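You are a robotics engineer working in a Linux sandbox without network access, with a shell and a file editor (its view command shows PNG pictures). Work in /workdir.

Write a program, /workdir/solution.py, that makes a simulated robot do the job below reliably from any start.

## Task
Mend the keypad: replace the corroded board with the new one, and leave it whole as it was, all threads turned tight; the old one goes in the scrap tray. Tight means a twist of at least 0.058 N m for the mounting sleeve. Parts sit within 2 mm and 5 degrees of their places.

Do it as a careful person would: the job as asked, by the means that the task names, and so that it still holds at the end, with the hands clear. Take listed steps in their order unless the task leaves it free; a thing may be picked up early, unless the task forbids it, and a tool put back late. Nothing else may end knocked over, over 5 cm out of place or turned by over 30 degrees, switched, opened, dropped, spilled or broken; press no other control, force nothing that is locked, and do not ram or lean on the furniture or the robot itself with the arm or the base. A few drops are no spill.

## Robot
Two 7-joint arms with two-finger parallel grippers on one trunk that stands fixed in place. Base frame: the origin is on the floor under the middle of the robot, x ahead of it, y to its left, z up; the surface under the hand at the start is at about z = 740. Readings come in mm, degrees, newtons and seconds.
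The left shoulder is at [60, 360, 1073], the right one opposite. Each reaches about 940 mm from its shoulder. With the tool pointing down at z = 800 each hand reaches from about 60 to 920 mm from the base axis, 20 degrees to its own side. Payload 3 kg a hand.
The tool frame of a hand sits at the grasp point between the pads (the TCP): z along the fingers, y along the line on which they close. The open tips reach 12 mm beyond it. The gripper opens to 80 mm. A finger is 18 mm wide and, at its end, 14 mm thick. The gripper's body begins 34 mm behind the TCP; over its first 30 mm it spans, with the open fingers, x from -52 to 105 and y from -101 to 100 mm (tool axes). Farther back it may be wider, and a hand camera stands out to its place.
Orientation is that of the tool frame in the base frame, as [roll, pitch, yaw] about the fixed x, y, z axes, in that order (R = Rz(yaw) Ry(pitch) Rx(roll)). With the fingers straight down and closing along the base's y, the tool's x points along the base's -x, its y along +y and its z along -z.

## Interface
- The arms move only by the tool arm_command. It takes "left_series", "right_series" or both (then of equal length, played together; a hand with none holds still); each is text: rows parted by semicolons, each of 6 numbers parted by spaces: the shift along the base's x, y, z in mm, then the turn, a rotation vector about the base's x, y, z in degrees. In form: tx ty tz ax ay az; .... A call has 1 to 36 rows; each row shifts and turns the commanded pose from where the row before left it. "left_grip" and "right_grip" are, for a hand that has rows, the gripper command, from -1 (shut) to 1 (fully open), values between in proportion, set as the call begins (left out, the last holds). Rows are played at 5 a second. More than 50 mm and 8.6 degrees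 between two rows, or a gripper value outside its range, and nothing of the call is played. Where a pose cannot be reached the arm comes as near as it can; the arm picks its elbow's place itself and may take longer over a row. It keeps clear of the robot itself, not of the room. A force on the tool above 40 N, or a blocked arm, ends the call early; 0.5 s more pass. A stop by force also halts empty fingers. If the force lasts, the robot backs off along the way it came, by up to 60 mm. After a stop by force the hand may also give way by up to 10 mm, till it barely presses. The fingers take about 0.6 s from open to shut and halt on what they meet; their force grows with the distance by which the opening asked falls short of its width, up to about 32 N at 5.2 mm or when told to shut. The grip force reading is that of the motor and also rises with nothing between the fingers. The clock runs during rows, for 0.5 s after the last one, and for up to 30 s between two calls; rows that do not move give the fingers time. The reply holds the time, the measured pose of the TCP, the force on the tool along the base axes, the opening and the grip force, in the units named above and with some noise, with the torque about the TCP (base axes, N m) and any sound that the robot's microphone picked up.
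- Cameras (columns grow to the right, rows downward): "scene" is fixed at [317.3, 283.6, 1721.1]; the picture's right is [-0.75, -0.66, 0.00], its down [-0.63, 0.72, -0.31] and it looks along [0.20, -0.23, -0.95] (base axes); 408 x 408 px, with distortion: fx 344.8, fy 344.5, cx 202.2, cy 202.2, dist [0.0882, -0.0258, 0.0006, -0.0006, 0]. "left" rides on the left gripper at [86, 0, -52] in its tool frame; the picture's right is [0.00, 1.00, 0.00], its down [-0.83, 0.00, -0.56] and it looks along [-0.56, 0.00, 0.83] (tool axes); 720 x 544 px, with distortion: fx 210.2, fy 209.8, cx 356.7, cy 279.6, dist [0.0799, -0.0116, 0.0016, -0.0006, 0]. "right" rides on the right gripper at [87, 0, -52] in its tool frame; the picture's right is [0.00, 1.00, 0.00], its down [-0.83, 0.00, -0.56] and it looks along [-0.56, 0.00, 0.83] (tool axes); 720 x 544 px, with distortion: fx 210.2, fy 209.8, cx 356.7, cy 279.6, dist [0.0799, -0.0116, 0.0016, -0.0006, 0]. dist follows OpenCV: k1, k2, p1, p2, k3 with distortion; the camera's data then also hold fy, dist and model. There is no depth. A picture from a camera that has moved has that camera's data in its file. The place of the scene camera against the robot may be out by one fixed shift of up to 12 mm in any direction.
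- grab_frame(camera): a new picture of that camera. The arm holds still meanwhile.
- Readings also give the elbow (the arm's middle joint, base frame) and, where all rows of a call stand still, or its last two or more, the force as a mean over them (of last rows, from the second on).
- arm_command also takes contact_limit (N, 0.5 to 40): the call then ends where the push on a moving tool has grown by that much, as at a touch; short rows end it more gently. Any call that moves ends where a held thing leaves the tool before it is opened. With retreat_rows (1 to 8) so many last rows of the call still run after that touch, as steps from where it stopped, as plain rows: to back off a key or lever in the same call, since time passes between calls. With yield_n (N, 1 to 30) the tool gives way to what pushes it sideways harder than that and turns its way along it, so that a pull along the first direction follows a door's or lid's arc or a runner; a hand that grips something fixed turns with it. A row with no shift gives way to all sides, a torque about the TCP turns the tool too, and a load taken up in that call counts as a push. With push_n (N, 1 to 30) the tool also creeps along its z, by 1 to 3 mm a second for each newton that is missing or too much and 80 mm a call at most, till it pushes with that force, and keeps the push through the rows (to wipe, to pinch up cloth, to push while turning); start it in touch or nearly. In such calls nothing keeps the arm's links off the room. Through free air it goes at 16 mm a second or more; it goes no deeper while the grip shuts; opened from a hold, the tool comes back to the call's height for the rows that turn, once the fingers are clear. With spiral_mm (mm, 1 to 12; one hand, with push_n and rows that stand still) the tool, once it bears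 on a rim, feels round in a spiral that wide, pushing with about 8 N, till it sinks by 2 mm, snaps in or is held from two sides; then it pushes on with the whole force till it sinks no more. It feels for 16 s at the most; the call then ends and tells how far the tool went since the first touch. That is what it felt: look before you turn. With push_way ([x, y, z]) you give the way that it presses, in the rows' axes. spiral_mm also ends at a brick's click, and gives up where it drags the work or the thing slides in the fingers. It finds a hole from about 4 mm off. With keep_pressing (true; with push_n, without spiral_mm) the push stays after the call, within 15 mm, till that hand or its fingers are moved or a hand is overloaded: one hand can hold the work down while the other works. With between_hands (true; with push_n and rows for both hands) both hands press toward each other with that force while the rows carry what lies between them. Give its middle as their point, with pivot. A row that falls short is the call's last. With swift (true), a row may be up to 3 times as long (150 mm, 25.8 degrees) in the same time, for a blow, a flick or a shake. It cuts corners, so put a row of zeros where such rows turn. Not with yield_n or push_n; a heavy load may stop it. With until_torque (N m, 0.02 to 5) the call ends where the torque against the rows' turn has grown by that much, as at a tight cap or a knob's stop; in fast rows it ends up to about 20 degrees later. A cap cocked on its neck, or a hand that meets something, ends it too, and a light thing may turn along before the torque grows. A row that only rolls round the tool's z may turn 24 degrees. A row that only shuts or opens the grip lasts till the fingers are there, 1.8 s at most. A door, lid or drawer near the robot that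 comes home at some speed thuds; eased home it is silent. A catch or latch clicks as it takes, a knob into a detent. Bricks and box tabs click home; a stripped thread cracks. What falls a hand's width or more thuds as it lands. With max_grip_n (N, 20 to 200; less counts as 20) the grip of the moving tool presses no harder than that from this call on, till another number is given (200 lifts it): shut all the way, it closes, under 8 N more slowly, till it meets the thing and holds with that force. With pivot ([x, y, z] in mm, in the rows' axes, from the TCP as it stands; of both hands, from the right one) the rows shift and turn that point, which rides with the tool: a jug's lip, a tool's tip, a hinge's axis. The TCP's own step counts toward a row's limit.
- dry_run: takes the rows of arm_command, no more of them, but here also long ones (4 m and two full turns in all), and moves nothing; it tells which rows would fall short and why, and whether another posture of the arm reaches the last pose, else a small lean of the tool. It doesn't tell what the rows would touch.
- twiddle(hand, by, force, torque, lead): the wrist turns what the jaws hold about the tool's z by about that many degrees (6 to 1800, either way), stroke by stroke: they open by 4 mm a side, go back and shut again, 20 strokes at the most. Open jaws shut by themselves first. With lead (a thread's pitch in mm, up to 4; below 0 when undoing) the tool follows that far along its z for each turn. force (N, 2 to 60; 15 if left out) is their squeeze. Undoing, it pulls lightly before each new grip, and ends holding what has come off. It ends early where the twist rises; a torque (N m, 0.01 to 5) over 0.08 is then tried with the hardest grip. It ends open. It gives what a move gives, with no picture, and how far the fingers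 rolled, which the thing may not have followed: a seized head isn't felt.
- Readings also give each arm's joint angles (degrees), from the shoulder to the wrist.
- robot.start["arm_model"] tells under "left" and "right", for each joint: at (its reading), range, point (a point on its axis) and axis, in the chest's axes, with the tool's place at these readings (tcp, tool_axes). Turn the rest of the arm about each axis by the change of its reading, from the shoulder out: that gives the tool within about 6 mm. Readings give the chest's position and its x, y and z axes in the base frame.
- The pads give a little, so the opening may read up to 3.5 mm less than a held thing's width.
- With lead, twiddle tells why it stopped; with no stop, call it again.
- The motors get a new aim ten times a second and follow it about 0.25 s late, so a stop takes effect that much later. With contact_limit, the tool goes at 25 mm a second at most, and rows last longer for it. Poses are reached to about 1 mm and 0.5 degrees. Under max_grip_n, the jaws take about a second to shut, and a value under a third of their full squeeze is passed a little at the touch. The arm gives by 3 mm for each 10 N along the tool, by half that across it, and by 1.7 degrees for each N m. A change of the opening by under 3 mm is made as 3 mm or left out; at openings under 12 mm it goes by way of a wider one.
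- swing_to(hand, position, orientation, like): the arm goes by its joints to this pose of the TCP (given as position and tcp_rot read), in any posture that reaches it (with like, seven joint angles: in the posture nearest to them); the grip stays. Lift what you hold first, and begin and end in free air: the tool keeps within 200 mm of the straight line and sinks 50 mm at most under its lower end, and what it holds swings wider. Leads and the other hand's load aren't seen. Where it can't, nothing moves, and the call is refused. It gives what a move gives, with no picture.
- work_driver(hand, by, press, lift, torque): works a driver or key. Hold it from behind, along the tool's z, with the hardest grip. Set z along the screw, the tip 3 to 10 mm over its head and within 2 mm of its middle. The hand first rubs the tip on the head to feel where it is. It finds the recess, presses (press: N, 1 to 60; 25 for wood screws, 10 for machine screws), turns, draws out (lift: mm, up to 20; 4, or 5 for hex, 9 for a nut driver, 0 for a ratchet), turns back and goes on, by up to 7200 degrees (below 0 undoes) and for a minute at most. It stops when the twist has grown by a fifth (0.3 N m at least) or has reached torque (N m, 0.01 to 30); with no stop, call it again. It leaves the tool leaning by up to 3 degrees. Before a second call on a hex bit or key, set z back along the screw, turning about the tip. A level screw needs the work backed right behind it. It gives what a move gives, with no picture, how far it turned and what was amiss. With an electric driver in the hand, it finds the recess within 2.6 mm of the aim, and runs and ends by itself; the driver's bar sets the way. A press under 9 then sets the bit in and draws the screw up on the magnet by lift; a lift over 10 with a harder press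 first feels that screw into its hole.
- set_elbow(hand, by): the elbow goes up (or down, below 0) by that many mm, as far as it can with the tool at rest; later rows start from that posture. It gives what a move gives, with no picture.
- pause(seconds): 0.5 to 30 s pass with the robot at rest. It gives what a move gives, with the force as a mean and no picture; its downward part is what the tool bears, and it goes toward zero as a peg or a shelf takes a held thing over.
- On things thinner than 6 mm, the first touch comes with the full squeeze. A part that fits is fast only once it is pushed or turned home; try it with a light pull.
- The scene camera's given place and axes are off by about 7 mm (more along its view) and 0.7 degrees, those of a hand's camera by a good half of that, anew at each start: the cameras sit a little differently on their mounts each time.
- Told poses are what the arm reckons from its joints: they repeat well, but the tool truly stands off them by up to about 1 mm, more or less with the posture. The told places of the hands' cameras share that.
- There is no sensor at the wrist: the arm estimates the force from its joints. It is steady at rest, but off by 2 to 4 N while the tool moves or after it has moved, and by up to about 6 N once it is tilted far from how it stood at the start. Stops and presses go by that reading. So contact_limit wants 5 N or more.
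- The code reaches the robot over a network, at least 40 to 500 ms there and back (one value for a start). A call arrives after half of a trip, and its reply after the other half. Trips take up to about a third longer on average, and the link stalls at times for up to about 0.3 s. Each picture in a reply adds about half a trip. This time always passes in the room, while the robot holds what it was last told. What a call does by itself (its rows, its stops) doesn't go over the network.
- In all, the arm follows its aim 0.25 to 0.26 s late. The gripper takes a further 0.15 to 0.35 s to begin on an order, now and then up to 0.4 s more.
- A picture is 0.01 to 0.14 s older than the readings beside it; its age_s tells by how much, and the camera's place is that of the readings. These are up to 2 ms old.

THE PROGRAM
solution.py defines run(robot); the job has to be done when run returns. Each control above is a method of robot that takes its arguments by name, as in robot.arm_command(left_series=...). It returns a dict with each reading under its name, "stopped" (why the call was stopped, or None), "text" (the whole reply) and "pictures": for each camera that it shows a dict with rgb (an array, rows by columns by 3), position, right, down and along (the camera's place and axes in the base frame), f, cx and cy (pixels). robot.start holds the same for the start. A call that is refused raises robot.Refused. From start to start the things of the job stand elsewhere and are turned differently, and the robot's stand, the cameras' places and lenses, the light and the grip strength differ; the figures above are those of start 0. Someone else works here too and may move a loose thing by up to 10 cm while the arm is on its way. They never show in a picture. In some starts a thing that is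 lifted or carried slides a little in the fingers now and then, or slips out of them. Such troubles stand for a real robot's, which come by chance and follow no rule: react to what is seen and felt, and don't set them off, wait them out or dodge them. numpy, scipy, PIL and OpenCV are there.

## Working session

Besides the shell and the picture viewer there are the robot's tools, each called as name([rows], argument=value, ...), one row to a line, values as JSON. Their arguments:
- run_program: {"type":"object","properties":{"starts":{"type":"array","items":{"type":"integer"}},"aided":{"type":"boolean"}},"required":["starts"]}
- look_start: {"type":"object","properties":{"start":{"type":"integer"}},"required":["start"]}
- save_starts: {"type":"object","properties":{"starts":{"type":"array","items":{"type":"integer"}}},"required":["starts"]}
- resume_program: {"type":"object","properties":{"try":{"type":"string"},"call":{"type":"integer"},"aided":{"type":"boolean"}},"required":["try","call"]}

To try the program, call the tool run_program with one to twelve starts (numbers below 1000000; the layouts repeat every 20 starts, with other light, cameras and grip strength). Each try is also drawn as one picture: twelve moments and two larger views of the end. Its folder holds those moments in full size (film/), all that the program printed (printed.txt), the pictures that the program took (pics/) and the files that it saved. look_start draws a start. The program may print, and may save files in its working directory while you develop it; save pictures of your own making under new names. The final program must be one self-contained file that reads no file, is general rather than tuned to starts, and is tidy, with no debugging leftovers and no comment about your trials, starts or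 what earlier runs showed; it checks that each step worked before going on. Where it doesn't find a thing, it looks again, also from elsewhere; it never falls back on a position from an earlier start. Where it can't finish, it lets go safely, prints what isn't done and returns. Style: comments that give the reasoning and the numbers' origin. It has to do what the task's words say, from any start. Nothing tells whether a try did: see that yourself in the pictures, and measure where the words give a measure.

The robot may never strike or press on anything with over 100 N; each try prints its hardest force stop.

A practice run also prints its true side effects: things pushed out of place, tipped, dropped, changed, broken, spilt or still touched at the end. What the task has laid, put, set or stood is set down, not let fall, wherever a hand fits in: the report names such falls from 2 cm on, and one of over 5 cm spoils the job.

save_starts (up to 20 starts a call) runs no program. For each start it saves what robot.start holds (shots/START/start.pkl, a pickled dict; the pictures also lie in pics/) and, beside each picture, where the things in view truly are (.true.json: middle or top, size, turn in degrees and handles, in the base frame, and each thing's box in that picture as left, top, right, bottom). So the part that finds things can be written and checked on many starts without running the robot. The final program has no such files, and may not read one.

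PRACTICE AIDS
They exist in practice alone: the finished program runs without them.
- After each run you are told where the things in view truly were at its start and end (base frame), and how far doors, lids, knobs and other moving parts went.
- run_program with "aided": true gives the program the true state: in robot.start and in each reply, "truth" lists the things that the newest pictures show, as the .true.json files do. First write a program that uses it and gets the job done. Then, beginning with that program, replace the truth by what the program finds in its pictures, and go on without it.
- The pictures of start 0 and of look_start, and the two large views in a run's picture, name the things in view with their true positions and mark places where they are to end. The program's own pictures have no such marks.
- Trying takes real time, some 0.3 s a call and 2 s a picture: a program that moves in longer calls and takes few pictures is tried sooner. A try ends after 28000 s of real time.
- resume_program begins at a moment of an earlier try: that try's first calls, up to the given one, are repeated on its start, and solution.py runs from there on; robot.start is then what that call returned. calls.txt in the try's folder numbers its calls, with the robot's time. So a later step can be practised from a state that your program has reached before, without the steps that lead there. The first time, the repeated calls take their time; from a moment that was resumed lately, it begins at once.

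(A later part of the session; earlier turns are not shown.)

View /workdir/runs/034_start42/film.png

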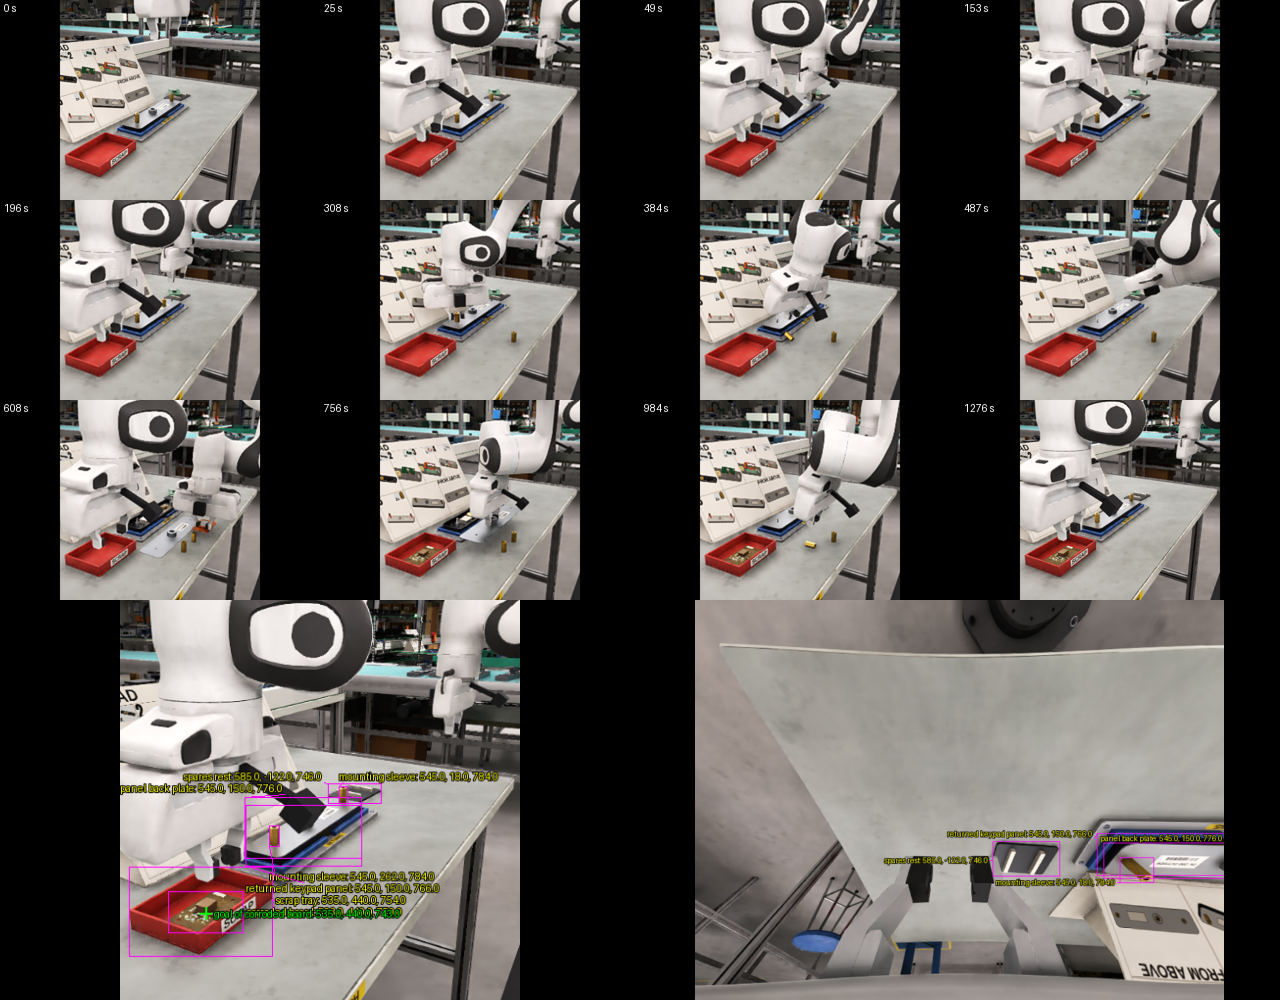

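```bash
cd /workdir && wc -l src/*.py && cat src/10_geometry.py src/20_vision.py
```

```text
   97 src/10_geometry.py
  339 src/20_vision.py
  148 src/30_parts.py
  216 src/40_hand.py
  614 src/50_job.py
 1414 total
from contextlib import suppress
from itertools import product

import cv2
import numpy as np
from scipy.spatial.transform import Rotation


# ---------------------------------------------------------------- geometry
# Poses are 4 x 4 matrices, lengths are mm and angles degrees.

def pose(p=(0, 0, 0), yaw=0.0, turn=None):
    """The pose at p, turned by yaw about z or else by a rotation vector."""
    T = np.eye(4)
    vector = (0, 0, yaw) if turn is None else turn
    T[:3, :3] = Rotation.from_rotvec(vector, degrees=True).as_matrix()
    T[:3, 3] = p
    return T


inv = np.linalg.inv


def apply(T, points):
    return np.asarray(points, float) @ T[:3, :3].T + T[:3, 3]


def turn_between(A, B):
    """The rotation vector, in base axes, that takes pose A's axes to B's."""
    return Rotation.from_matrix(B[:3, :3] @ A[:3, :3].T).as_rotvec(degrees=True)


def angle_between(A, B):
    return float(np.linalg.norm(turn_between(A, B)))


def moved(step):
    """The pose made of a shift, step[:3], and a rotation vector, step[3:]."""
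    return pose(step[:3], turn=step[3:])


def yaw_of(T):
    return float(np.degrees(np.arctan2(-T[0, 1], T[1, 1])))


def tilt_of(T):
    return float(np.degrees(np.arccos(np.clip(T[2, 2], -1, 1))))


def lean_of(T):
    """The rotation vector that tips the vertical onto the pose's z."""
    return tilt_of(T) * unit(np.cross((0, 0, 1), T[:3, 2]))


def raised(T, by):
    return pose((0, 0, by)) @ T


def at_height(T, z):
    return raised(T, z - T[2, 3])


def levelled(T):
    return pose(T[:3, 3], yaw_of(T))


def apart(A, B):
    """The distance between two poses as seen from above."""
    return float(np.hypot(*(A[:2, 3] - B[:2, 3])))


def wrap(angle, period=360.0):
    return (angle + period / 2) % period - period / 2


def unit(v):
    v = np.asarray(v, float)
    return v / np.maximum(np.linalg.norm(v, axis=-1, keepdims=True), 1e-9)


def rect(x0, x1, y0, y1):
    """Outlines run anticlockwise, seen from above."""
    return np.array([(x0, y0), (x1, y0), (x1, y1), (x0, y1)], float)


def ring(x, y, radius, sides=16):
    a = np.arange(sides) * 2 * np.pi / sides
    return np.c_[x + radius * np.cos(a), y + radius * np.sin(a)]


def rounded(half_x, half_y, radius):
    points = []
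    for k, (sx, sy) in enumerate(((1, 1), (-1, 1), (-1, -1), (1, -1))):
        a = np.radians(90 * k + np.linspace(0, 90, 5))
        points += list(np.c_[sx * (half_x - radius) + radius * np.cos(a),
                             sy * (half_y - radius) + radius * np.sin(a)])
    return np.array(points)


# ---------------------------------------------------------------- seeing
# Things are placed by laying their known edges onto the edges of a picture.

# What tells an edge's inner side from its outer one, as weights of R, G, B.
LIGHT = np.array([1, 1, 1]) / 3
DARK = -LIGHT
GREEN = np.array([-0.7, 1.0, -0.3])
ORANGE = np.array([0.6, -0.1, -0.5])
YELLOW = np.array([0.4, 0.3, -0.7])
BLUE = np.array([-0.7, -0.3, 1.0])
RED = np.array([0.8, -0.5, -0.3])
EITHER = np.zeros(3)    # any change of colour will do


def stroke(a, b, colour, step):
    """Points along an edge, each with the edge's direction and its colour."""
    a, b = np.asarray(a, float), np.asarray(b, float)
    count = max(1, int(np.linalg.norm(b - a) / step))
    at = (np.arange(count) + 0.5) / count
    return np.c_[a + np.outer(at, b - a), np.tile(np.r_[unit(b - a), colour], (count, 1))]


class Shape:
    """Edges to look for, and convex solids that may hide them."""

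    def __init__(self):
        self.fixed = np.zeros((0, 9))
        self.solids, self.rims = [], []

    def line(self, a, b, colour, step=1.5):
        """An edge with the given colour on its left, going from a to b."""
        self.fixed = np.vstack([self.fixed, stroke(a, b, colour, step)])
        return self

    def outline(self, corners, z, colour, step=1.5):
        for a, b in zip(corners, np.roll(corners, -1, axis=0)):
            self.line((*a, z), (*b, z), colour, step)
        return self

    def solid(self, corners, z0, z1):
        """A prism, kept as the planes that bound it."""
        side = np.roll(corners, -1, axis=0) - corners
        out = unit(np.c_[side[:, 1], -side[:, 0], np.zeros(len(side))])
        normals = np.vstack([out, (0, 0, 1), (0, 0, -1)])
        offsets = np.r_[(out[:, :2] * corners).sum(axis=1), z1, -z0]
        self.solids.append((normals, offsets))
        return self

    def walls(self, half_x, half_y, thickness, top):
        for side in (1, -1):
            self.solid(rect(*sorted((side * half_x, side * (half_x - thickness))), -half_y, half_y), 0, top)
            self.solid(rect(-half_x, half_x, *sorted((side * half_y, side * (half_y - thickness)))), 0, top)
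        return self

    def rim(self, corners, z0, z1, colour, step=1.5):
        """The sides of a prism, which show by their silhouette; clockwise for a hole."""
        self.rims.append((corners, z0, z1, colour, step))
        return self

    def edges(self, eye):
        """Points, directions and colours of the edges as seen from eye."""
        found = [self.fixed]
        for corners, z0, z1, colour, step in self.rims:
            ends = np.roll(corners, -1, axis=0)
            side, sight = ends - corners, eye[:2] - corners
            fronts = side[:, 1] * sight[:, 0] > side[:, 0] * sight[:, 1]
            # The silhouette runs wherever a face that is seen meets one that is not.
            for a, b, front, then in zip(corners, ends, fronts, np.roll(fronts, -1)):
                for start, end, seen in (((*a, z0), (*b, z0), eye[2] < z0), ((*b, z1), (*a, z1), eye[2] > z1),
                                         ((*b, z0), (*b, z1), then)):
                    if front != seen and np.linalg.norm(np.subtract(end, start)) > step:
                        found.append(stroke(*((start, end) if front else (end, start)), colour, step))
        found = np.vstack(found)
        return found[:, :3], found[:, 3:6], found[:, 6:]

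    def clearance(self, points):
        """How far the points keep outside the solids; below 0 if one is inside."""
        return min((points @ normals.T - offsets).max(axis=1).min() for normals, offsets in self.solids)

    def hides(self, points, eye, grow=-0.15):
        """Which points lie behind a solid. Solids are shrunk a little by
        default, lest they hide their own edges."""
        hidden = np.zeros(len(points), bool)
        for normals, offsets in self.solids:
            room = offsets + grow - points @ normals.T
            rate = (eye - points) @ normals.T
            at = room / np.where(np.abs(rate) < 1e-9, 1e-9, rate)
            enter = np.where(rate < -1e-9, at, 0).max(axis=1)
            leave = np.where(rate >= -1e-9, at, 1).min(axis=1)
            hidden |= enter < leave
        return hidden


class Turned:
    """A shape that lies in another attitude, T."""

    def __init__(self, shape, T):
        self.shape, self.T = shape, T

    def edges(self, eye):
        points, along, colour = self.shape.edges(apply(inv(self.T), eye))
        return apply(self.T, points), along @ self.T[:3, :3].T, colour

    def hides(self, points, eye, *grow):
        return self.shape.hides(apply(inv(self.T), points), apply(inv(self.T), eye), *grow)


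def gripper(opening):
    """The pads' edges and the hand's bulk, in the hand's frame (see Hand).
    All sizes are measured in the hand cameras' pictures."""
    shape = Shape()
    for side in (1, -1):
        for ends in (((-9.1, 7.5, -9.15), (-9.1, 0.5, -9.15)), ((-9.1, 9.26, 5.2), (-9.1, 9.26, -8.8)),
                     ((6.7, 8.2, 5.65), (-7.3, 8.2, 5.65)), ((8.5, 1, 5.55), (8.5, 7.5, 5.55))):
            a, b = (np.add(p, (0, opening / 2, 0)) * (1, side, 1) for p in ends[::side])
            shape.line(a, b, DARK, 1.0)
        for inner, outer, half, z0, z1 in ((-0.5, 14, 8.8, -9, 5.5), (7, 20, 8.4, 5.5, 14), (11, 27, 10, 14, 40)):
            across = sorted((side * (opening / 2 + inner), side * (opening / 2 + outer)))
            shape.solid(rect(-half, half, *across), z0, z1)
    return shape.solid(rect(-28, 28, -105, 105), 36, 100)


def camera_pose(picture):
    T = pose(picture["position"])
    axes = np.c_[picture["right"], picture["down"], picture["along"]]
    T[:3, :3] = Rotation.from_matrix(axes).as_matrix()
    return T


class View:
    """One picture from a hand's camera, with that hand's pose and opening."""

    def __init__(self, picture, hand, mount, opening):
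        self.hand, self.camera, self.fingers = hand, hand @ mount, gripper(opening)
        self.K = np.array([[picture["f"], 0, picture["cx"]],
                           [0, picture.get("fy", picture["f"]), picture["cy"]], [0, 0, 1]])
        self.dist = np.array(picture.get("dist", np.zeros(5)), float)
        # Most of what is seen is the grey bench: making that a neutral 128
        # takes out exposure and colour cast.
        rgb = np.asarray(picture["rgb"], np.float32)
        few = rgb[:int(0.65 * len(rgb)):4, ::4].reshape(-1, 3)
        grey = few[(np.ptp(few, axis=1) < 0.3 * few.max(axis=1)) & (few.max(axis=1) > 50)]
        gain = 128 / np.median(grey, axis=0) if len(grey) > 200 else np.ones(3)
        self.image = cv2.GaussianBlur(rgb * gain.astype(np.float32), (0, 0), 0.6)

    @property
    def eye(self):
        return self.camera[:3, 3]

    def project(self, points):
        """Pixels of points in the base frame; NaN outside the field of view."""
        q = apply(inv(self.camera), points)
        z = np.where(q[..., 2] > 1, q[..., 2], np.nan)
        x, y = q[..., 0] / z, q[..., 1] / z
        k1, k2, p1, p2, k3 = self.dist
        r = x * x + y * y
        r = np.where(r < 3.5, r, np.nan)    # farther out the lens model folds back
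        g = 1 + r * (k1 + r * (k2 + r * k3))
        return np.stack([self.K[0, 0] * (x * g + 2 * p1 * x * y + p2 * (r + 2 * x * x)) + self.K[0, 2],
                         self.K[1, 1] * (y * g + p1 * (r + 2 * y * y) + 2 * p2 * x * y) + self.K[1, 2]], -1)

    def sample(self, pixels):
        at = np.nan_to_num(pixels, nan=-10).astype(np.float32)
        return cv2.remap(self.image, at[..., 0], at[..., 1], cv2.INTER_LINEAR,
                         borderMode=cv2.BORDER_REPLICATE)

    def inside(self, pixels, margin=4):
        rows, columns = self.image.shape[:2]
        u, v = pixels[..., 0], pixels[..., 1]
        return (u > margin) & (v > margin) & (u < columns - margin) & (v < rows - margin)

    def screened(self, points, screens=()):
        """Which points the fingers hide, or other shapes at their poses."""
        hidden = np.zeros(len(points), bool)
        for shape, T in ((self.fingers, self.hand), *screens):
            hidden |= shape.hides(apply(inv(T), points), apply(inv(T), self.eye), 0.7)
        return hidden

    def edges(self, shape, T, screens=()):
        """The shape's edges that this view can show with the shape at T."""
        eye = apply(inv(T), self.eye)
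        points, along, colour = shape.edges(eye)
        keep = self.inside(self.project(apply(T, points)))
        if shape is not self.fingers:
            keep &= ~shape.hides(points, eye) & ~self.screened(apply(T, points), screens)
        return points[keep], along[keep], colour[keep]


def step_height(fall, colour):
    """How much of a fall of colour across an edge is of the kind expected."""
    return np.where(colour.any(axis=-1), (fall * colour).sum(axis=-1), 0.4 * np.linalg.norm(fall, axis=-1))


class Match:
    """A shape's visible edge points and how far the picture's edges lie off them."""

    def __init__(self, view, shape, T, reach, screens=()):
        self.points, along, colour = view.edges(shape, T, screens)
        self.pixel, self.count = view.project(apply(T, self.points)), len(self.points)
        self.normal, self.off, self.weight = np.zeros((0, 2)), np.zeros(0), np.zeros(0)
        if not self.count:
            return
        tangent = np.nan_to_num(unit(view.project(apply(T, self.points + 0.1 * along)) - self.pixel))
        self.normal = np.c_[-tangent[:, 1], tangent[:, 0]]
        # Colour profiles across the edge, in half pixels, three side by side.
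        steps = np.arange(-reach - 1, reach + 1.01, 0.5)
        across = self.pixel[:, None] + steps[:, None] * self.normal[:, None]
        profile = sum(view.sample(across + side * tangent[:, None]) for side in (-1, 0, 1)) / 3
        fall, steps = profile[:, :-2] - profile[:, 2:], steps[1:-1]
        strength = step_height(fall, colour[:, None])
        # The clearest step wins, with a leaning to the nearest.
        middle = strength[:, 1:-1]
        peak = (middle >= strength[:, :-2]) & (middle > strength[:, 2:])
        worth = np.where(peak, np.sqrt(np.maximum(middle, 0)) * np.exp(-(steps[1:-1] / reach) ** 2), 0)
        k, n = worth.argmax(axis=1) + 1, np.arange(self.count)
        # Grain makes steps of up to about 2 grey levels.
        self.weight = np.clip((strength[n, k] - 2) / 5, 0, 1) * (worth.max(axis=1) > 0)
        # Colour is blurred more than brightness, so the whole change places the edge.
        change = np.linalg.norm(fall, axis=-1)
        near = np.clip(k[:, None] + np.arange(-2, 3), 1, len(steps) - 2)
        k = near[n, change[n[:, None], near].argmax(axis=1)]
        a, b, c = change[n, k - 1], change[n, k], change[n, k + 1]
        self.off = steps[k] + 0.25 * np.clip((c - a) / np.maximum(2 * b - a - c, 1e-6), -1, 1)

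    def hits(self, within=0.9):
        return float((np.minimum(1, 2 * self.weight) * (np.abs(self.off) < within)).sum())


def adjust(terms, stiffness, reaches, screens=()):
    """Least squares over a few numbers x. terms(x) lists (view, shape, pose),
    and stiffness (pixels for each unit) ties x to zero. Edges are sought anew
    at each reach (pixels), and those far off the rest are dropped."""
    x = np.zeros(len(stiffness))
    prior = np.diag(np.square(stiffness))
    for reach in reaches:
        matches = [Match(view, shape, T, reach, screens) for view, shape, T in terms(x)]

        def shifts(x):
            return np.nan_to_num(np.concatenate([
                ((view.project(apply(T, m.points)) - m.pixel) * m.normal).sum(axis=1)
                for (view, _, T), m in zip(terms(x), matches)]))

        off = np.concatenate([m.off for m in matches])
        weight = np.concatenate([m.weight for m in matches])
        J = np.stack([shifts(x + d) / 0.01 for d in 0.01 * np.eye(len(x))], axis=1)
        step = np.zeros(len(x))
        for width in (1.0, 0.7, 0.5, 0.4):
            w = weight / (1 + ((off - J @ step) / (0.6 * width * reach)) ** 2) ** 2
            step = np.linalg.solve(J.T @ (w[:, None] * J) + prior, J.T @ (w * off) - prior @ x)
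        x = x + step
    return x


# How freely a pose may give in a fit: along and about the thing's x, y and z.
LEVEL = (0.1, 0.1, 3, 20, 20, 0.1)
LOOSE = (0.1, 0.1, 0.3, 0.1, 0.1, 0.1)
NO_ROLL = (0.1, 0.1, 0.3, 20, 0.1, 0.1)
WIDE, NEAR = (10, 8, 6, 4, 3, 2, 2), (5, 4, 3, 2, 2)


def fit(views, shape, T, stiffness=LEVEL, reaches=NEAR, screens=()):
    """The pose near T that suits the views, and the share of edges found there."""
    T = T @ moved(adjust(lambda x: [(view, shape, T @ moved(x)) for view in views], stiffness, reaches, screens))
    matches = [Match(view, shape, T, 2, screens) for view in views]
    return T, sum(m.hits() for m in matches) / max(25, sum(m.count for m in matches))


def best_shift(views, shape, T, shifts, gap=3.0, screens=()):
    """A coarse search: of the given shifts of T, the one at which the colours
    on the two sides of the edges, gap pixels out, differ most as they should."""
    score = np.zeros(len(shifts))
    for view in views:
        points, along, colour = view.edges(shape, T, screens)
        if len(points) < 10:
            continue
        some = slice(None, None, 1 + len(points) // 120)
        placed = apply(T, points[some])
        tangent = unit(view.project(apply(T, points[some] + 0.1 * along[some])) - view.project(placed))
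        normal = gap * np.c_[-tangent[:, 1], tangent[:, 0]]
        pixels = view.project(placed + shifts[:, None])
        height = step_height(view.sample(pixels - normal) - view.sample(pixels + normal), colour[some])
        score += np.clip(height, -10, 20).mean(axis=1)
    return score.max(), pose(shifts[score.argmax()]) @ T


def lattice(*axes):
    """Every point that takes one value from each axis, as an array of rows."""
    return np.stack(np.meshgrid(*axes, indexing="ij"), -1).reshape(-1, len(axes)).astype(float)


class Plan:
    """A view redrawn from straight above, true for things at the height z."""
    CELL = 2.0
    XS, YS = np.arange(150, 960, CELL), np.arange(-640, 760, CELL)

    def __init__(self, view, z):
        self.view = view
        self.points = lattice(self.XS, self.YS, [z]).reshape(len(self.XS), len(self.YS), 3)
        pixels = view.project(self.points)
        self.seen = view.inside(pixels)
        hsv = cv2.cvtColor(np.maximum(view.sample(pixels), 1), cv2.COLOR_RGB2HSV)
        self.hue, self.saturation, self.value = hsv.transpose(2, 0, 1)

    def tinted(self, tint):
        hue, spread, saturation, value = tint
        return (self.seen & (np.abs(wrap(self.hue - hue)) <= spread)
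                & (self.saturation >= saturation[0]) & (self.saturation <= saturation[1])
                & (self.value >= value[0]) & (self.value <= value[1]))

    def spots(self, tint, area):
        """The middles of patches of this tint whose area (mm2) is in the range."""
        mask = cv2.morphologyEx(self.tinted(tint).astype(np.uint8), cv2.MORPH_CLOSE, np.ones((3, 3)))
        count, labels, stats, _ = cv2.connectedComponentsWithStats(mask)
        middles = []
        for k in range(1, count):
            if area[0] <= stats[k, cv2.CC_STAT_AREA] * self.CELL ** 2 <= area[1]:
                patch = self.points[labels == k]
                middles.append(np.r_[cv2.minAreaRect(patch[:, :2].astype(np.float32))[0], patch[0, 2]])
        return middles

    def room(self, taken):
        """A test whether a rectangle (pose, half sizes) shows bare bench all over
        and misses the outlines in taken."""
        bare = self.seen & (self.saturation < 0.25) & (self.value > 70) & (self.value < 195)
        bare = cv2.morphologyEx(bare.astype(np.uint8), cv2.MORPH_CLOSE, np.ones((2, 2)))
        for corners in taken:
            cv2.fillConvexPoly(bare, self.cells(corners)[:, ::-1], 0)

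        def free(T, half):
            spread = lattice(*(np.linspace(-h, h, int(h / 2) + 1) for h in half), [0])
            rows, columns = self.cells(apply(T, spread)).T
            return bool(bare[rows, columns].all())
        return free

    def cells(self, points):
        at = np.round((points[:, :2] - (self.XS[0], self.YS[0])) / self.CELL)
        return np.clip(at, 0, (len(self.XS) - 1, len(self.YS) - 1)).astype(np.int32)
```

```bash
cd /workdir && cat src/30_parts.py
```

```text
# ---------------------------------------------------------------- the parts
# Sizes are measured in pictures of the parts. A part's origin is the middle of
# its underside; x runs across the panel, away from the robot, and y along it.
# The panel's own origin is on the bench under its middle.

BENCH = 740.0               # given with the task; refined when the panel is found
STUDS = {"left": 112.0, "right": -132.0}
STUD_TOP, PIN_TOP = 44.0, 24.0
BOARD_SEAT, RETAINER_SEAT = pose((0, -70, 15)), pose((0, -70, 17))
PLATE_SEAT = pose((0, 0, 28))
SLEEVE_SEAT = 29.5          # screwed home
SLEEVE_SEATS = {side: pose((0, y, SLEEVE_SEAT)) for side, y in STUDS.items()}
PITCH, THREAD = 1.0, 3.3    # a sleeve rises 1 mm a turn and is free after 3.3 mm
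TRAY_FLOOR = 3.0
BENCH_EDGE = -245.0         # the bench's front edge, from the panel's middle


class Part:
    """A thing, and where it was last seen.
    cues: patches of colour that give it away. Each has a tint (hue, its spread,
      and the ranges of saturation and brightness), a range of size in mm2, and
      the place of its middle on the thing.
    half: half its length and width. period: the turn after which it looks the same.
    grasps: poses of the hand on it, each with the width held there.
    give: how freely it may lie."""

    def __init__(self, name, shape, cues, half, grasps=(), period=360, give=LOOSE):
        self.name, self.shape, self.cues, self.half = name, shape, cues, half
        self.grasps, self.period, self.give = grasps, period, give
        self.small = max(half) < 20
        self.pose = None    # None while it is not known
        self.spot = None    # a free place where it can be laid aside
        self.failed = []    # the hands that have not got hold of it, each with its pose

    def outline(self, T):
        x, y = self.half
        return apply(T, np.c_[rect(-x, x, -y, y), np.zeros(4)])


def plate_shape(z=0.0):
    shape = Shape().outline(rounded(36, 150, 12.8), z + 1.5, EITHER, 3).solid(rounded(36, 150, 12.8), z, z + 1.5)
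    shape.outline(rect(-14.1, 14.1, -92.1, -27.9), z + 1.5, LIGHT, 3)                   # label
    shape.outline(ring(0, 15, 8.2), z + 15.2, DARK).outline(ring(0, 15, 15.1, 24), z + 15.5, EITHER, 3)
    return shape.solid(ring(0, 15, 15), z, z + 15.2)                                    # boss


CLOSED = plate_shape(PLATE_SEAT[2, 3])


def shut_panel():
    """Found by the yellow label on its fixture."""
    shape = plate_shape(PLATE_SEAT[2, 3])
    for y in STUDS.values():
        shape.outline(ring(0, y, 3.4, 12), SLEEVE_SEAT + 29.6, DARK)                    # a sleeve's bore
        shape.solid(ring(0, y, 7.9), SLEEVE_SEAT, SLEEVE_SEAT + 29.4)
    return Part("panel", shape, [((50, 12, (0.55, 1), (60, 400)), (250, 1400), (-51, 0, 8))], (59, 180), give=LEVEL)


def housing_shape():
    """What stays in the open housing: brass hub, white box and the studs' collars."""
    shape = Shape().outline(ring(0, 15, 20.1, 32), 24.8, YELLOW, 2).outline(rect(-4.15, 4.15, 10.85, 19.15), 24.8, DARK, 1)
    shape.outline(rect(-14, 14, 42, 78), 24.5, LIGHT, 2)
    for y in STUDS.values():
        shape.outline(ring(0, y, 6.95, 24), 27.8, LIGHT).solid(ring(0, y, 2.8, 8), 28, STUD_TOP)
    return shape


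def fixture_shape():
    """What a hand must keep out of: the fixture, the housing in it, hub, box and studs."""
    shape = Shape().solid(rect(-59, 59, -180, 180), 0, 8).walls(45, 159, 7, 19).walls(36, 150, 3, 28)
    shape.solid(ring(0, 15, 20), 0, 25).solid(rect(-14, 14, 42, 78), 0, 25)
    for y in STUDS.values():
        shape.solid(ring(0, y, 7, 8), 0, 28).solid(ring(0, y, 3.5, 8), 0, STUD_TOP)
    return shape


def ground(x, y, margin):
    """The height at (x, y) of the shut panel, its fixture or the bench, with outlines grown by the margin."""
    tops = [z for half_x, half_y, z in ((36, 150, SLEEVE_SEAT), (59, 180, 8))
            if abs(x) < half_x + margin and abs(y) < half_y + margin]
    return max(tops, default=0)


FIXTURE = fixture_shape()
BRASS = (44, 14, (0.4, 1), (20, 400))


def sleeve_shape():
    """A hexagon 14 mm across flats and 30 mm tall, chamfered at both ends."""
    shape = Shape().rim(ring(0, 0, 7.9, 6), 0.8, 29.4, EITHER, 1.0).solid(ring(0, 0, 7.9, 6), 0.8, 29.4)
    return shape.outline(ring(0, 0, 3.4, 12), 29.6, DARK).outline(ring(0, 0, 3.4, 12)[::-1], 0.6, DARK)


def sleeve(side):
    """Held by its upper half."""
    return Part(side + " sleeve", sleeve_shape(), [(BRASS, (80, 1500), (0, 0, 15))], (8, 8),
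                [(pose((0, 0, 20.5), yaw), 14) for yaw in range(-120, 240, 60)], 60)


def toppled_sleeve():
    """A sleeve that lies on a flat, along x. It is held by its corners, near the end
    that faces the camera, by a hand that leans back as far as the camera allows. The
    hand may keep a little to one side, since closing brings the sleeve to its middle."""
    lying = pose((0, 0, 7), turn=(0, -90, 0)) @ pose((0, 0, -15), 30)
    return Part("toppled sleeve", Turned(sleeve_shape(), lying), [(BRASS, (80, 1500), (0, 0, 8))], (15, 8),
                [(pose(yaw=yaw) @ pose((-7, y, 13.5), turn=(0, -10, 0)), 15) for yaw in (0, 180) for y in (0, 2, -2)],
                180, NO_ROLL)


# The fingers reach 12 mm past the hand's point. The grasps below keep them just
# off the surface round the handle.

def plate():
    """Held by its round boss. Found by its white label, or in glare by the boss's bore."""
    cues = [((0, 180, (0, 0.2), (165, 999)), (500, 2600), (0, -60, 1.5)),
            ((0, 180, (0, 1), (0, 35)), (100, 400), (0, 15, 15))]
    return Part("back plate", plate_shape(), cues, (36, 150),
                [(pose((0, 15, 14.4), yaw), 30) for yaw in range(-135, 181, 45)])


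def retainer():
    """Held by the ends of its tab: a finger does not fit between tab and can.
    The pads sit 3 mm off the tab's middle to miss the pin beside it."""
    window = np.array([(-18, -31), (-1, -31), (-1, -43), (22, -43), (22, 22), (-18, 22)], float)
    shape = Shape().outline(rounded(27, 46, 3), 2.5, ORANGE, 2).outline(window, 2.5, -ORANGE, 2)
    shape.outline(rect(-12.8, 8.8, 23.1, 31.7), 10.4, EITHER, 2).solid(rect(-12.8, 8.8, 23.1, 31.7), 0, 10.4)
    return Part("retainer", shape, [((21, 9, (0.55, 1), (70, 400)), (1200, 6500), (0, 0, 2.5))], (27, 46),
                [(pose((-2, 24, 15), yaw), 22) for yaw in (90, -90)])


def board(name, colour, tint):
    """Held by its shielding can. The holes would also fit the wrong way round:
    only the white connector tells its ends apart."""
    shape = Shape().rim(rect(-26, 26, -45, 45), 0, 1.6, colour, 2)
    shape.outline(rect(-9, 9, -11, 11), 12, EITHER).solid(rect(-9, 9, -11, 11), 0, 12)
    shape.outline(rect(0, 20, -42, -35), 3, LIGHT, 1.0)
    for side in (1, -1):
        shape.outline(ring(14 * side, 37 * side, 2.7, 8), 1.6, -colour)
    return Part(name, shape, [(tint, (1200, 6500), (0, 0, 2))], (26, 45),
                [(pose((0, 0, 14.3), yaw), 18 if yaw % 180 else 22) for yaw in (0, 90, -90, 180)])


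def tray():
    shape = Shape().rim(rect(-55, 55, -75, 75), 0, 28, RED, 3).walls(55, 75, 3, 28)
    return Part("scrap tray", shape, [((0, 11, (0.55, 1), (35, 400)), (7000, 40000), (0, 0, 14))], (55, 75),
                period=180, give=LEVEL)
```

```bash
cd /workdir && cat src/40_hand.py
```

```text
# ---------------------------------------------------------------- the hands

class Trouble(Exception):
    """A step cannot be completed."""


class Mishap(Trouble):
    """One attempt went wrong; the step can be begun afresh."""


class Lost(Mishap):
    """The part has to be sought first."""


UPRIGHT = np.diag([-1.0, 1, -1, 1])


class Hand:
    """One arm. Its pose is that of the point between the pads, with z up along
    the fingers and y on their line of closing; at yaw 0 the camera is on the
    robot's side."""

    def __init__(self, robot, side):
        self.robot, self.side = robot, side
        self.sign = 1 if side == "left" else -1
        self.offset = np.eye(4)     # where the pads truly are, from where they are told to be
        self.sounds = ""            # what the microphone has picked up during its moves
        self.read(robot.start)
        self.aim = self.pose        # where the arm was last told to be
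        self.load = None            # the width of what it carries
        self.told_mount = inv(self.pose) @ camera_pose(robot.start["pictures"][side])
        self.mount = self.told_mount

    def read(self, reply):
        self.told = pose(reply[self.side + "_position"])
        axes = Rotation.from_euler("xyz", reply[self.side + "_tcp_rot"], degrees=True).as_matrix()
        self.told[:3, :3] = axes @ UPRIGHT[:3, :3]
        self.opening = reply[self.side + "_gripper_width"]
        self.wound = self.sign * (reply[self.side + "_joint angles"][6] + 45)
        self.squeeze, self.force = reply[self.side + "_grasp_force"], np.array(reply[self.side + "_wrist_force"])
        self.sounds += "".join(line for line in reply["text"].splitlines() if line.startswith("heard"))
        self.reply = reply

    @property
    def pose(self):
        return self.told @ self.offset

    @property
    def place(self):
        return self.pose[:3, 3]

    def look(self):
        picture = self.robot.grab_frame(camera=self.side)["pictures"][self.side]
        return View(picture, camera_pose(picture) @ inv(self.told_mount) @ self.offset, self.mount, self.opening)

    def winding(self, T):
        """How far the wrist is from the middle of its range with the hand at T.
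        The last joint goes 164 degrees either way from there, and the elbow can
        add to that, so near an end the joint's reading tells which end it is."""
        heading = np.degrees(np.arctan2(T[1, 3] - 360 * self.sign, T[0, 3] - 60))
        beyond = self.wound - np.clip(self.wound, -130, 130)
        return wrap(yaw_of(T) - heading + 45 * self.sign - beyond) + beyond

    def reaches(self, T):
        """The limits are those of the elbow, folded and nearly straight, and of the last joint."""
        x, y, _ = apply(T, (0, 0, 250))     # the wrist
        return 285 < np.hypot(x - 60, y - 360 * self.sign) < 800 and abs(self.winding(T)) < 152

    def play(self, poses, opening=None, free=False, **options):
        """Goes through the poses, one to a row. Tells whether it was stopped."""
        told = [T @ inv(self.offset) for T in [self.aim] + poses]
        rows = [np.r_[B[:3, 3] - A[:3, 3], turn_between(A, B)] for A, B in zip(told, told[1:])]
        if opening is not None:
            options[self.side + "_grip"] = float(np.clip(opening / 40 - 1, -1, 1))
        for first in range(0, len(rows), 36):
            options[self.side + "_series"] = "; ".join(
                " ".join(f"{value:.3f}" for value in row) for row in rows[first:first + 36])
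            self.read(self.robot.arm_command(**options))
            if self.reply["stopped"]:
                break
        stopped = bool(self.reply["stopped"]) or free and np.linalg.norm(self.place - poses[-1][:3, 3]) > 8
        self.aim = self.pose if stopped or "push_n" in options else poses[-1]
        # The robot's own aim creeps away from this one, at each opening of the jaws
        # for instance. What exceeds the arm's 0.4 mm of scatter is taken over, but
        # not while the hand may be held back by something.
        if free:
            off, turn = self.place - self.aim[:3, 3], turn_between(self.aim, self.pose)
            self.aim = self.aim.copy()
            self.aim[:3, 3] += off - np.clip(off, -0.4, 0.4)
            self.aim[:3, :3] = pose(turn=turn - np.clip(turn, -0.3, 0.3))[:3, :3] @ self.aim[:3, :3]
        # Jaws that were told to shut close up when their load is gone.
        if self.load and self.opening < self.load - 4:
            self.load = None
            raise Lost("it slipped out of the fingers")
        return stopped

    def path(self, A, B, pace, turn=8.0):
        """Poses along a straight line. The hand tips evenly, and rolls about its own
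        axis the way that the wrist allows."""
        start, end = (np.r_[T[:3, 3], lean_of(T), yaw_of(pose(turn=-lean_of(T)) @ T)] for T in (A, B))
        change = end - start
        change[6] += 360 * round((self.winding(B) - self.winding(A) - change[6]) / 360)
        count = int(max(1, np.ceil(np.linalg.norm(change[:3]) / pace),
                        np.ceil((abs(change[6]) + np.linalg.norm(change[3:6])) / turn)))
        return [moved(step[:6]) @ pose(yaw=step[6]) for step in np.linspace(start, start + change, count + 1)[1:]]

    def move(self, *stops, pace=35.0, opening=None, free=True, **options):
        """Goes by straight lines through the stops, pace mm to a row."""
        poses = [self.aim]
        for T in stops:
            poses += self.path(poses[-1], T, pace)
        return self.play(poses[1:], opening, free, **options)

    def swing(self, T, like):
        """Goes to T by the joints, into the posture nearest to the given one."""
        told = T @ inv(self.offset) @ UPRIGHT
        angles = Rotation.from_matrix(told[:3, :3]).as_euler("xyz", degrees=True)
        self.read(self.robot.swing_to(hand=self.side, position=told[:3, 3].tolist(),
                                      orientation=angles.tolist(), like=like))
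        self.aim = self.pose

    def feel(self, shift, limit=6.0):
        """Goes on by this shift until something pushes back. The force reading
        wanders by up to 4 N, hence the limit."""
        start, way = self.aim, unit(shift)
        touched = self.move(pose(shift) @ start, pace=3.0, free=False, contact_limit=limit)
        if touched:     # the robot then keeps its aim on the line, level with the hand
            self.aim = pose(way * ((self.place - start[:3, 3]) @ way)) @ start
        return touched

    def settle(self, T):
        """Friction leaves the arm up to a millimetre off its aim. Steer that out,
        down to the 0.3 mm or so by which it stirs at any order."""
        self.move(T)
        for _ in range(3):
            off, turn = T[:3, 3] - self.place, turn_between(self.pose, T)
            if np.linalg.norm(off[:2]) < 0.45 and abs(turn[2]) < 0.25:
                break
            self.move(pose(0.7 * off) @ self.aim @ pose(yaw=0.7 * turn[2]))

    def shut(self, force=200):
        self.play([self.aim], 0, max_grip_n=force)

    def open(self, opening):
        self.load = None
        self.play([self.aim], opening)

    def twiddle(self, by, **options):
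        """Turns a sleeve, following its thread. Tells how far, and why it stopped."""
        self.read(self.robot.twiddle(hand=self.side, by=by, lead=PITCH if by > 0 else -PITCH, **options))
        self.aim = self.pose
        return abs(self.reply["fingers rolled"]), self.reply["stopped"] or ""

    def find_pads(self):
        """A first correction of the camera's place, which may be 10 mm off: the
        pads must show where they are known to be."""
        view = self.look()
        steps = np.arange(-12, 12.1, 1.5)
        _, T = best_shift([view], view.fingers, view.hand, lattice(steps, steps, steps), 2.5)
        T, share = fit([view], view.fingers, T, (0.1, 0.1, 0.1, 20, 20, 20))
        if share > 0.6:
            self.mount = inv(T) @ view.camera
        return share > 0.6

    def calibrate(self, views, shape, T):
        """From views of one level thing, taken from one place with the hand
        turned differently: the camera's place and axes, and how far the pads
        stand off the axis that the hand turns about."""
        def terms(x):
            listed = []
            for view in views:
                seen_as = view.camera @ inv(moved(x[:6])) @ inv(view.camera)
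                listed += [(view, shape, seen_as @ T @ pose(x[6:9], x[9])),
                           (view, view.fingers, seen_as @ view.hand @ pose((x[10], x[11], 0)))]
            return listed

        x = adjust(terms, [0.1] * 3 + [0.5] * 3 + [0.1] * 4 + [0.5] * 2, (8, 6, 4, 3, 2, 2, 1.5))
        matches = [Match(*term, 2) for term in terms(x)]
        if sum(m.hits() for m in matches) < 0.6 * sum(m.count for m in matches):
            return None
        change = pose((x[10], x[11], 0))
        self.offset, self.aim = self.offset @ change, self.aim @ change
        self.mount = inv(change) @ self.mount @ moved(x[:6])
        return T @ pose(x[6:9], x[9])


def search(views, part, levels, yaws=None, screens=(), radius=np.inf):
    """The poses of the part that the views suggest at about these levels, within
    the radius of the hand, each with its share of edges found, best first."""
    # A sleeve is only some 14 pixels wide, so everything is done more finely.
    grain, gap, reaches = (1.2, 1.2, (3, 3, 2, 2)) if part.small else (2.0, 3.0, WIDE)
    steps = grain * np.arange(-6, 7)
    shifts = lattice(steps, steps, [0])
    # A flat part may lean on something by more than a fit takes up.
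    leans = [(x, 0, 0) for x in (8, -8, 22, -22)] + [(0, y, 0) for y in (20, -20, 40, -40)]
    starts = []
    for (tint, area, mark), level in product(part.cues, levels):
        for spot in Plan(views[0], level + mark[2]).spots(tint, area):
            if apart(pose(spot), views[0].hand) > radius:
                continue

            def guess(yaw, lean=(0, 0, 0)):
                T = pose(spot, yaw) @ pose(turn=lean) @ inv(pose(mark))
                return *best_shift(views, part.shape, T, shifts, gap, screens), yaw

            guesses, tried = [guess(yaw) for yaw in (np.arange(0, part.period, 5) if yaws is None else yaws)], []
            for score, T, yaw in sorted(guesses, key=lambda item: -item[0]):
                if len(tried) < min(4, part.period / 60) and all(abs(wrap(yaw - t, part.period)) > 12 for t in tried):
                    tried.append(yaw)
                    starts.append(T)
                    if part.give == LOOSE and part.period == 360:
                        better, T, _ = max((guess(yaw, lean) for lean in leans), key=lambda item: item[0])
                        starts += [T] if better > score else []
    return sorted((fit(views, part.shape, T, part.give, reaches, screens) for T in starts), key=lambda item: -item[1])
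```

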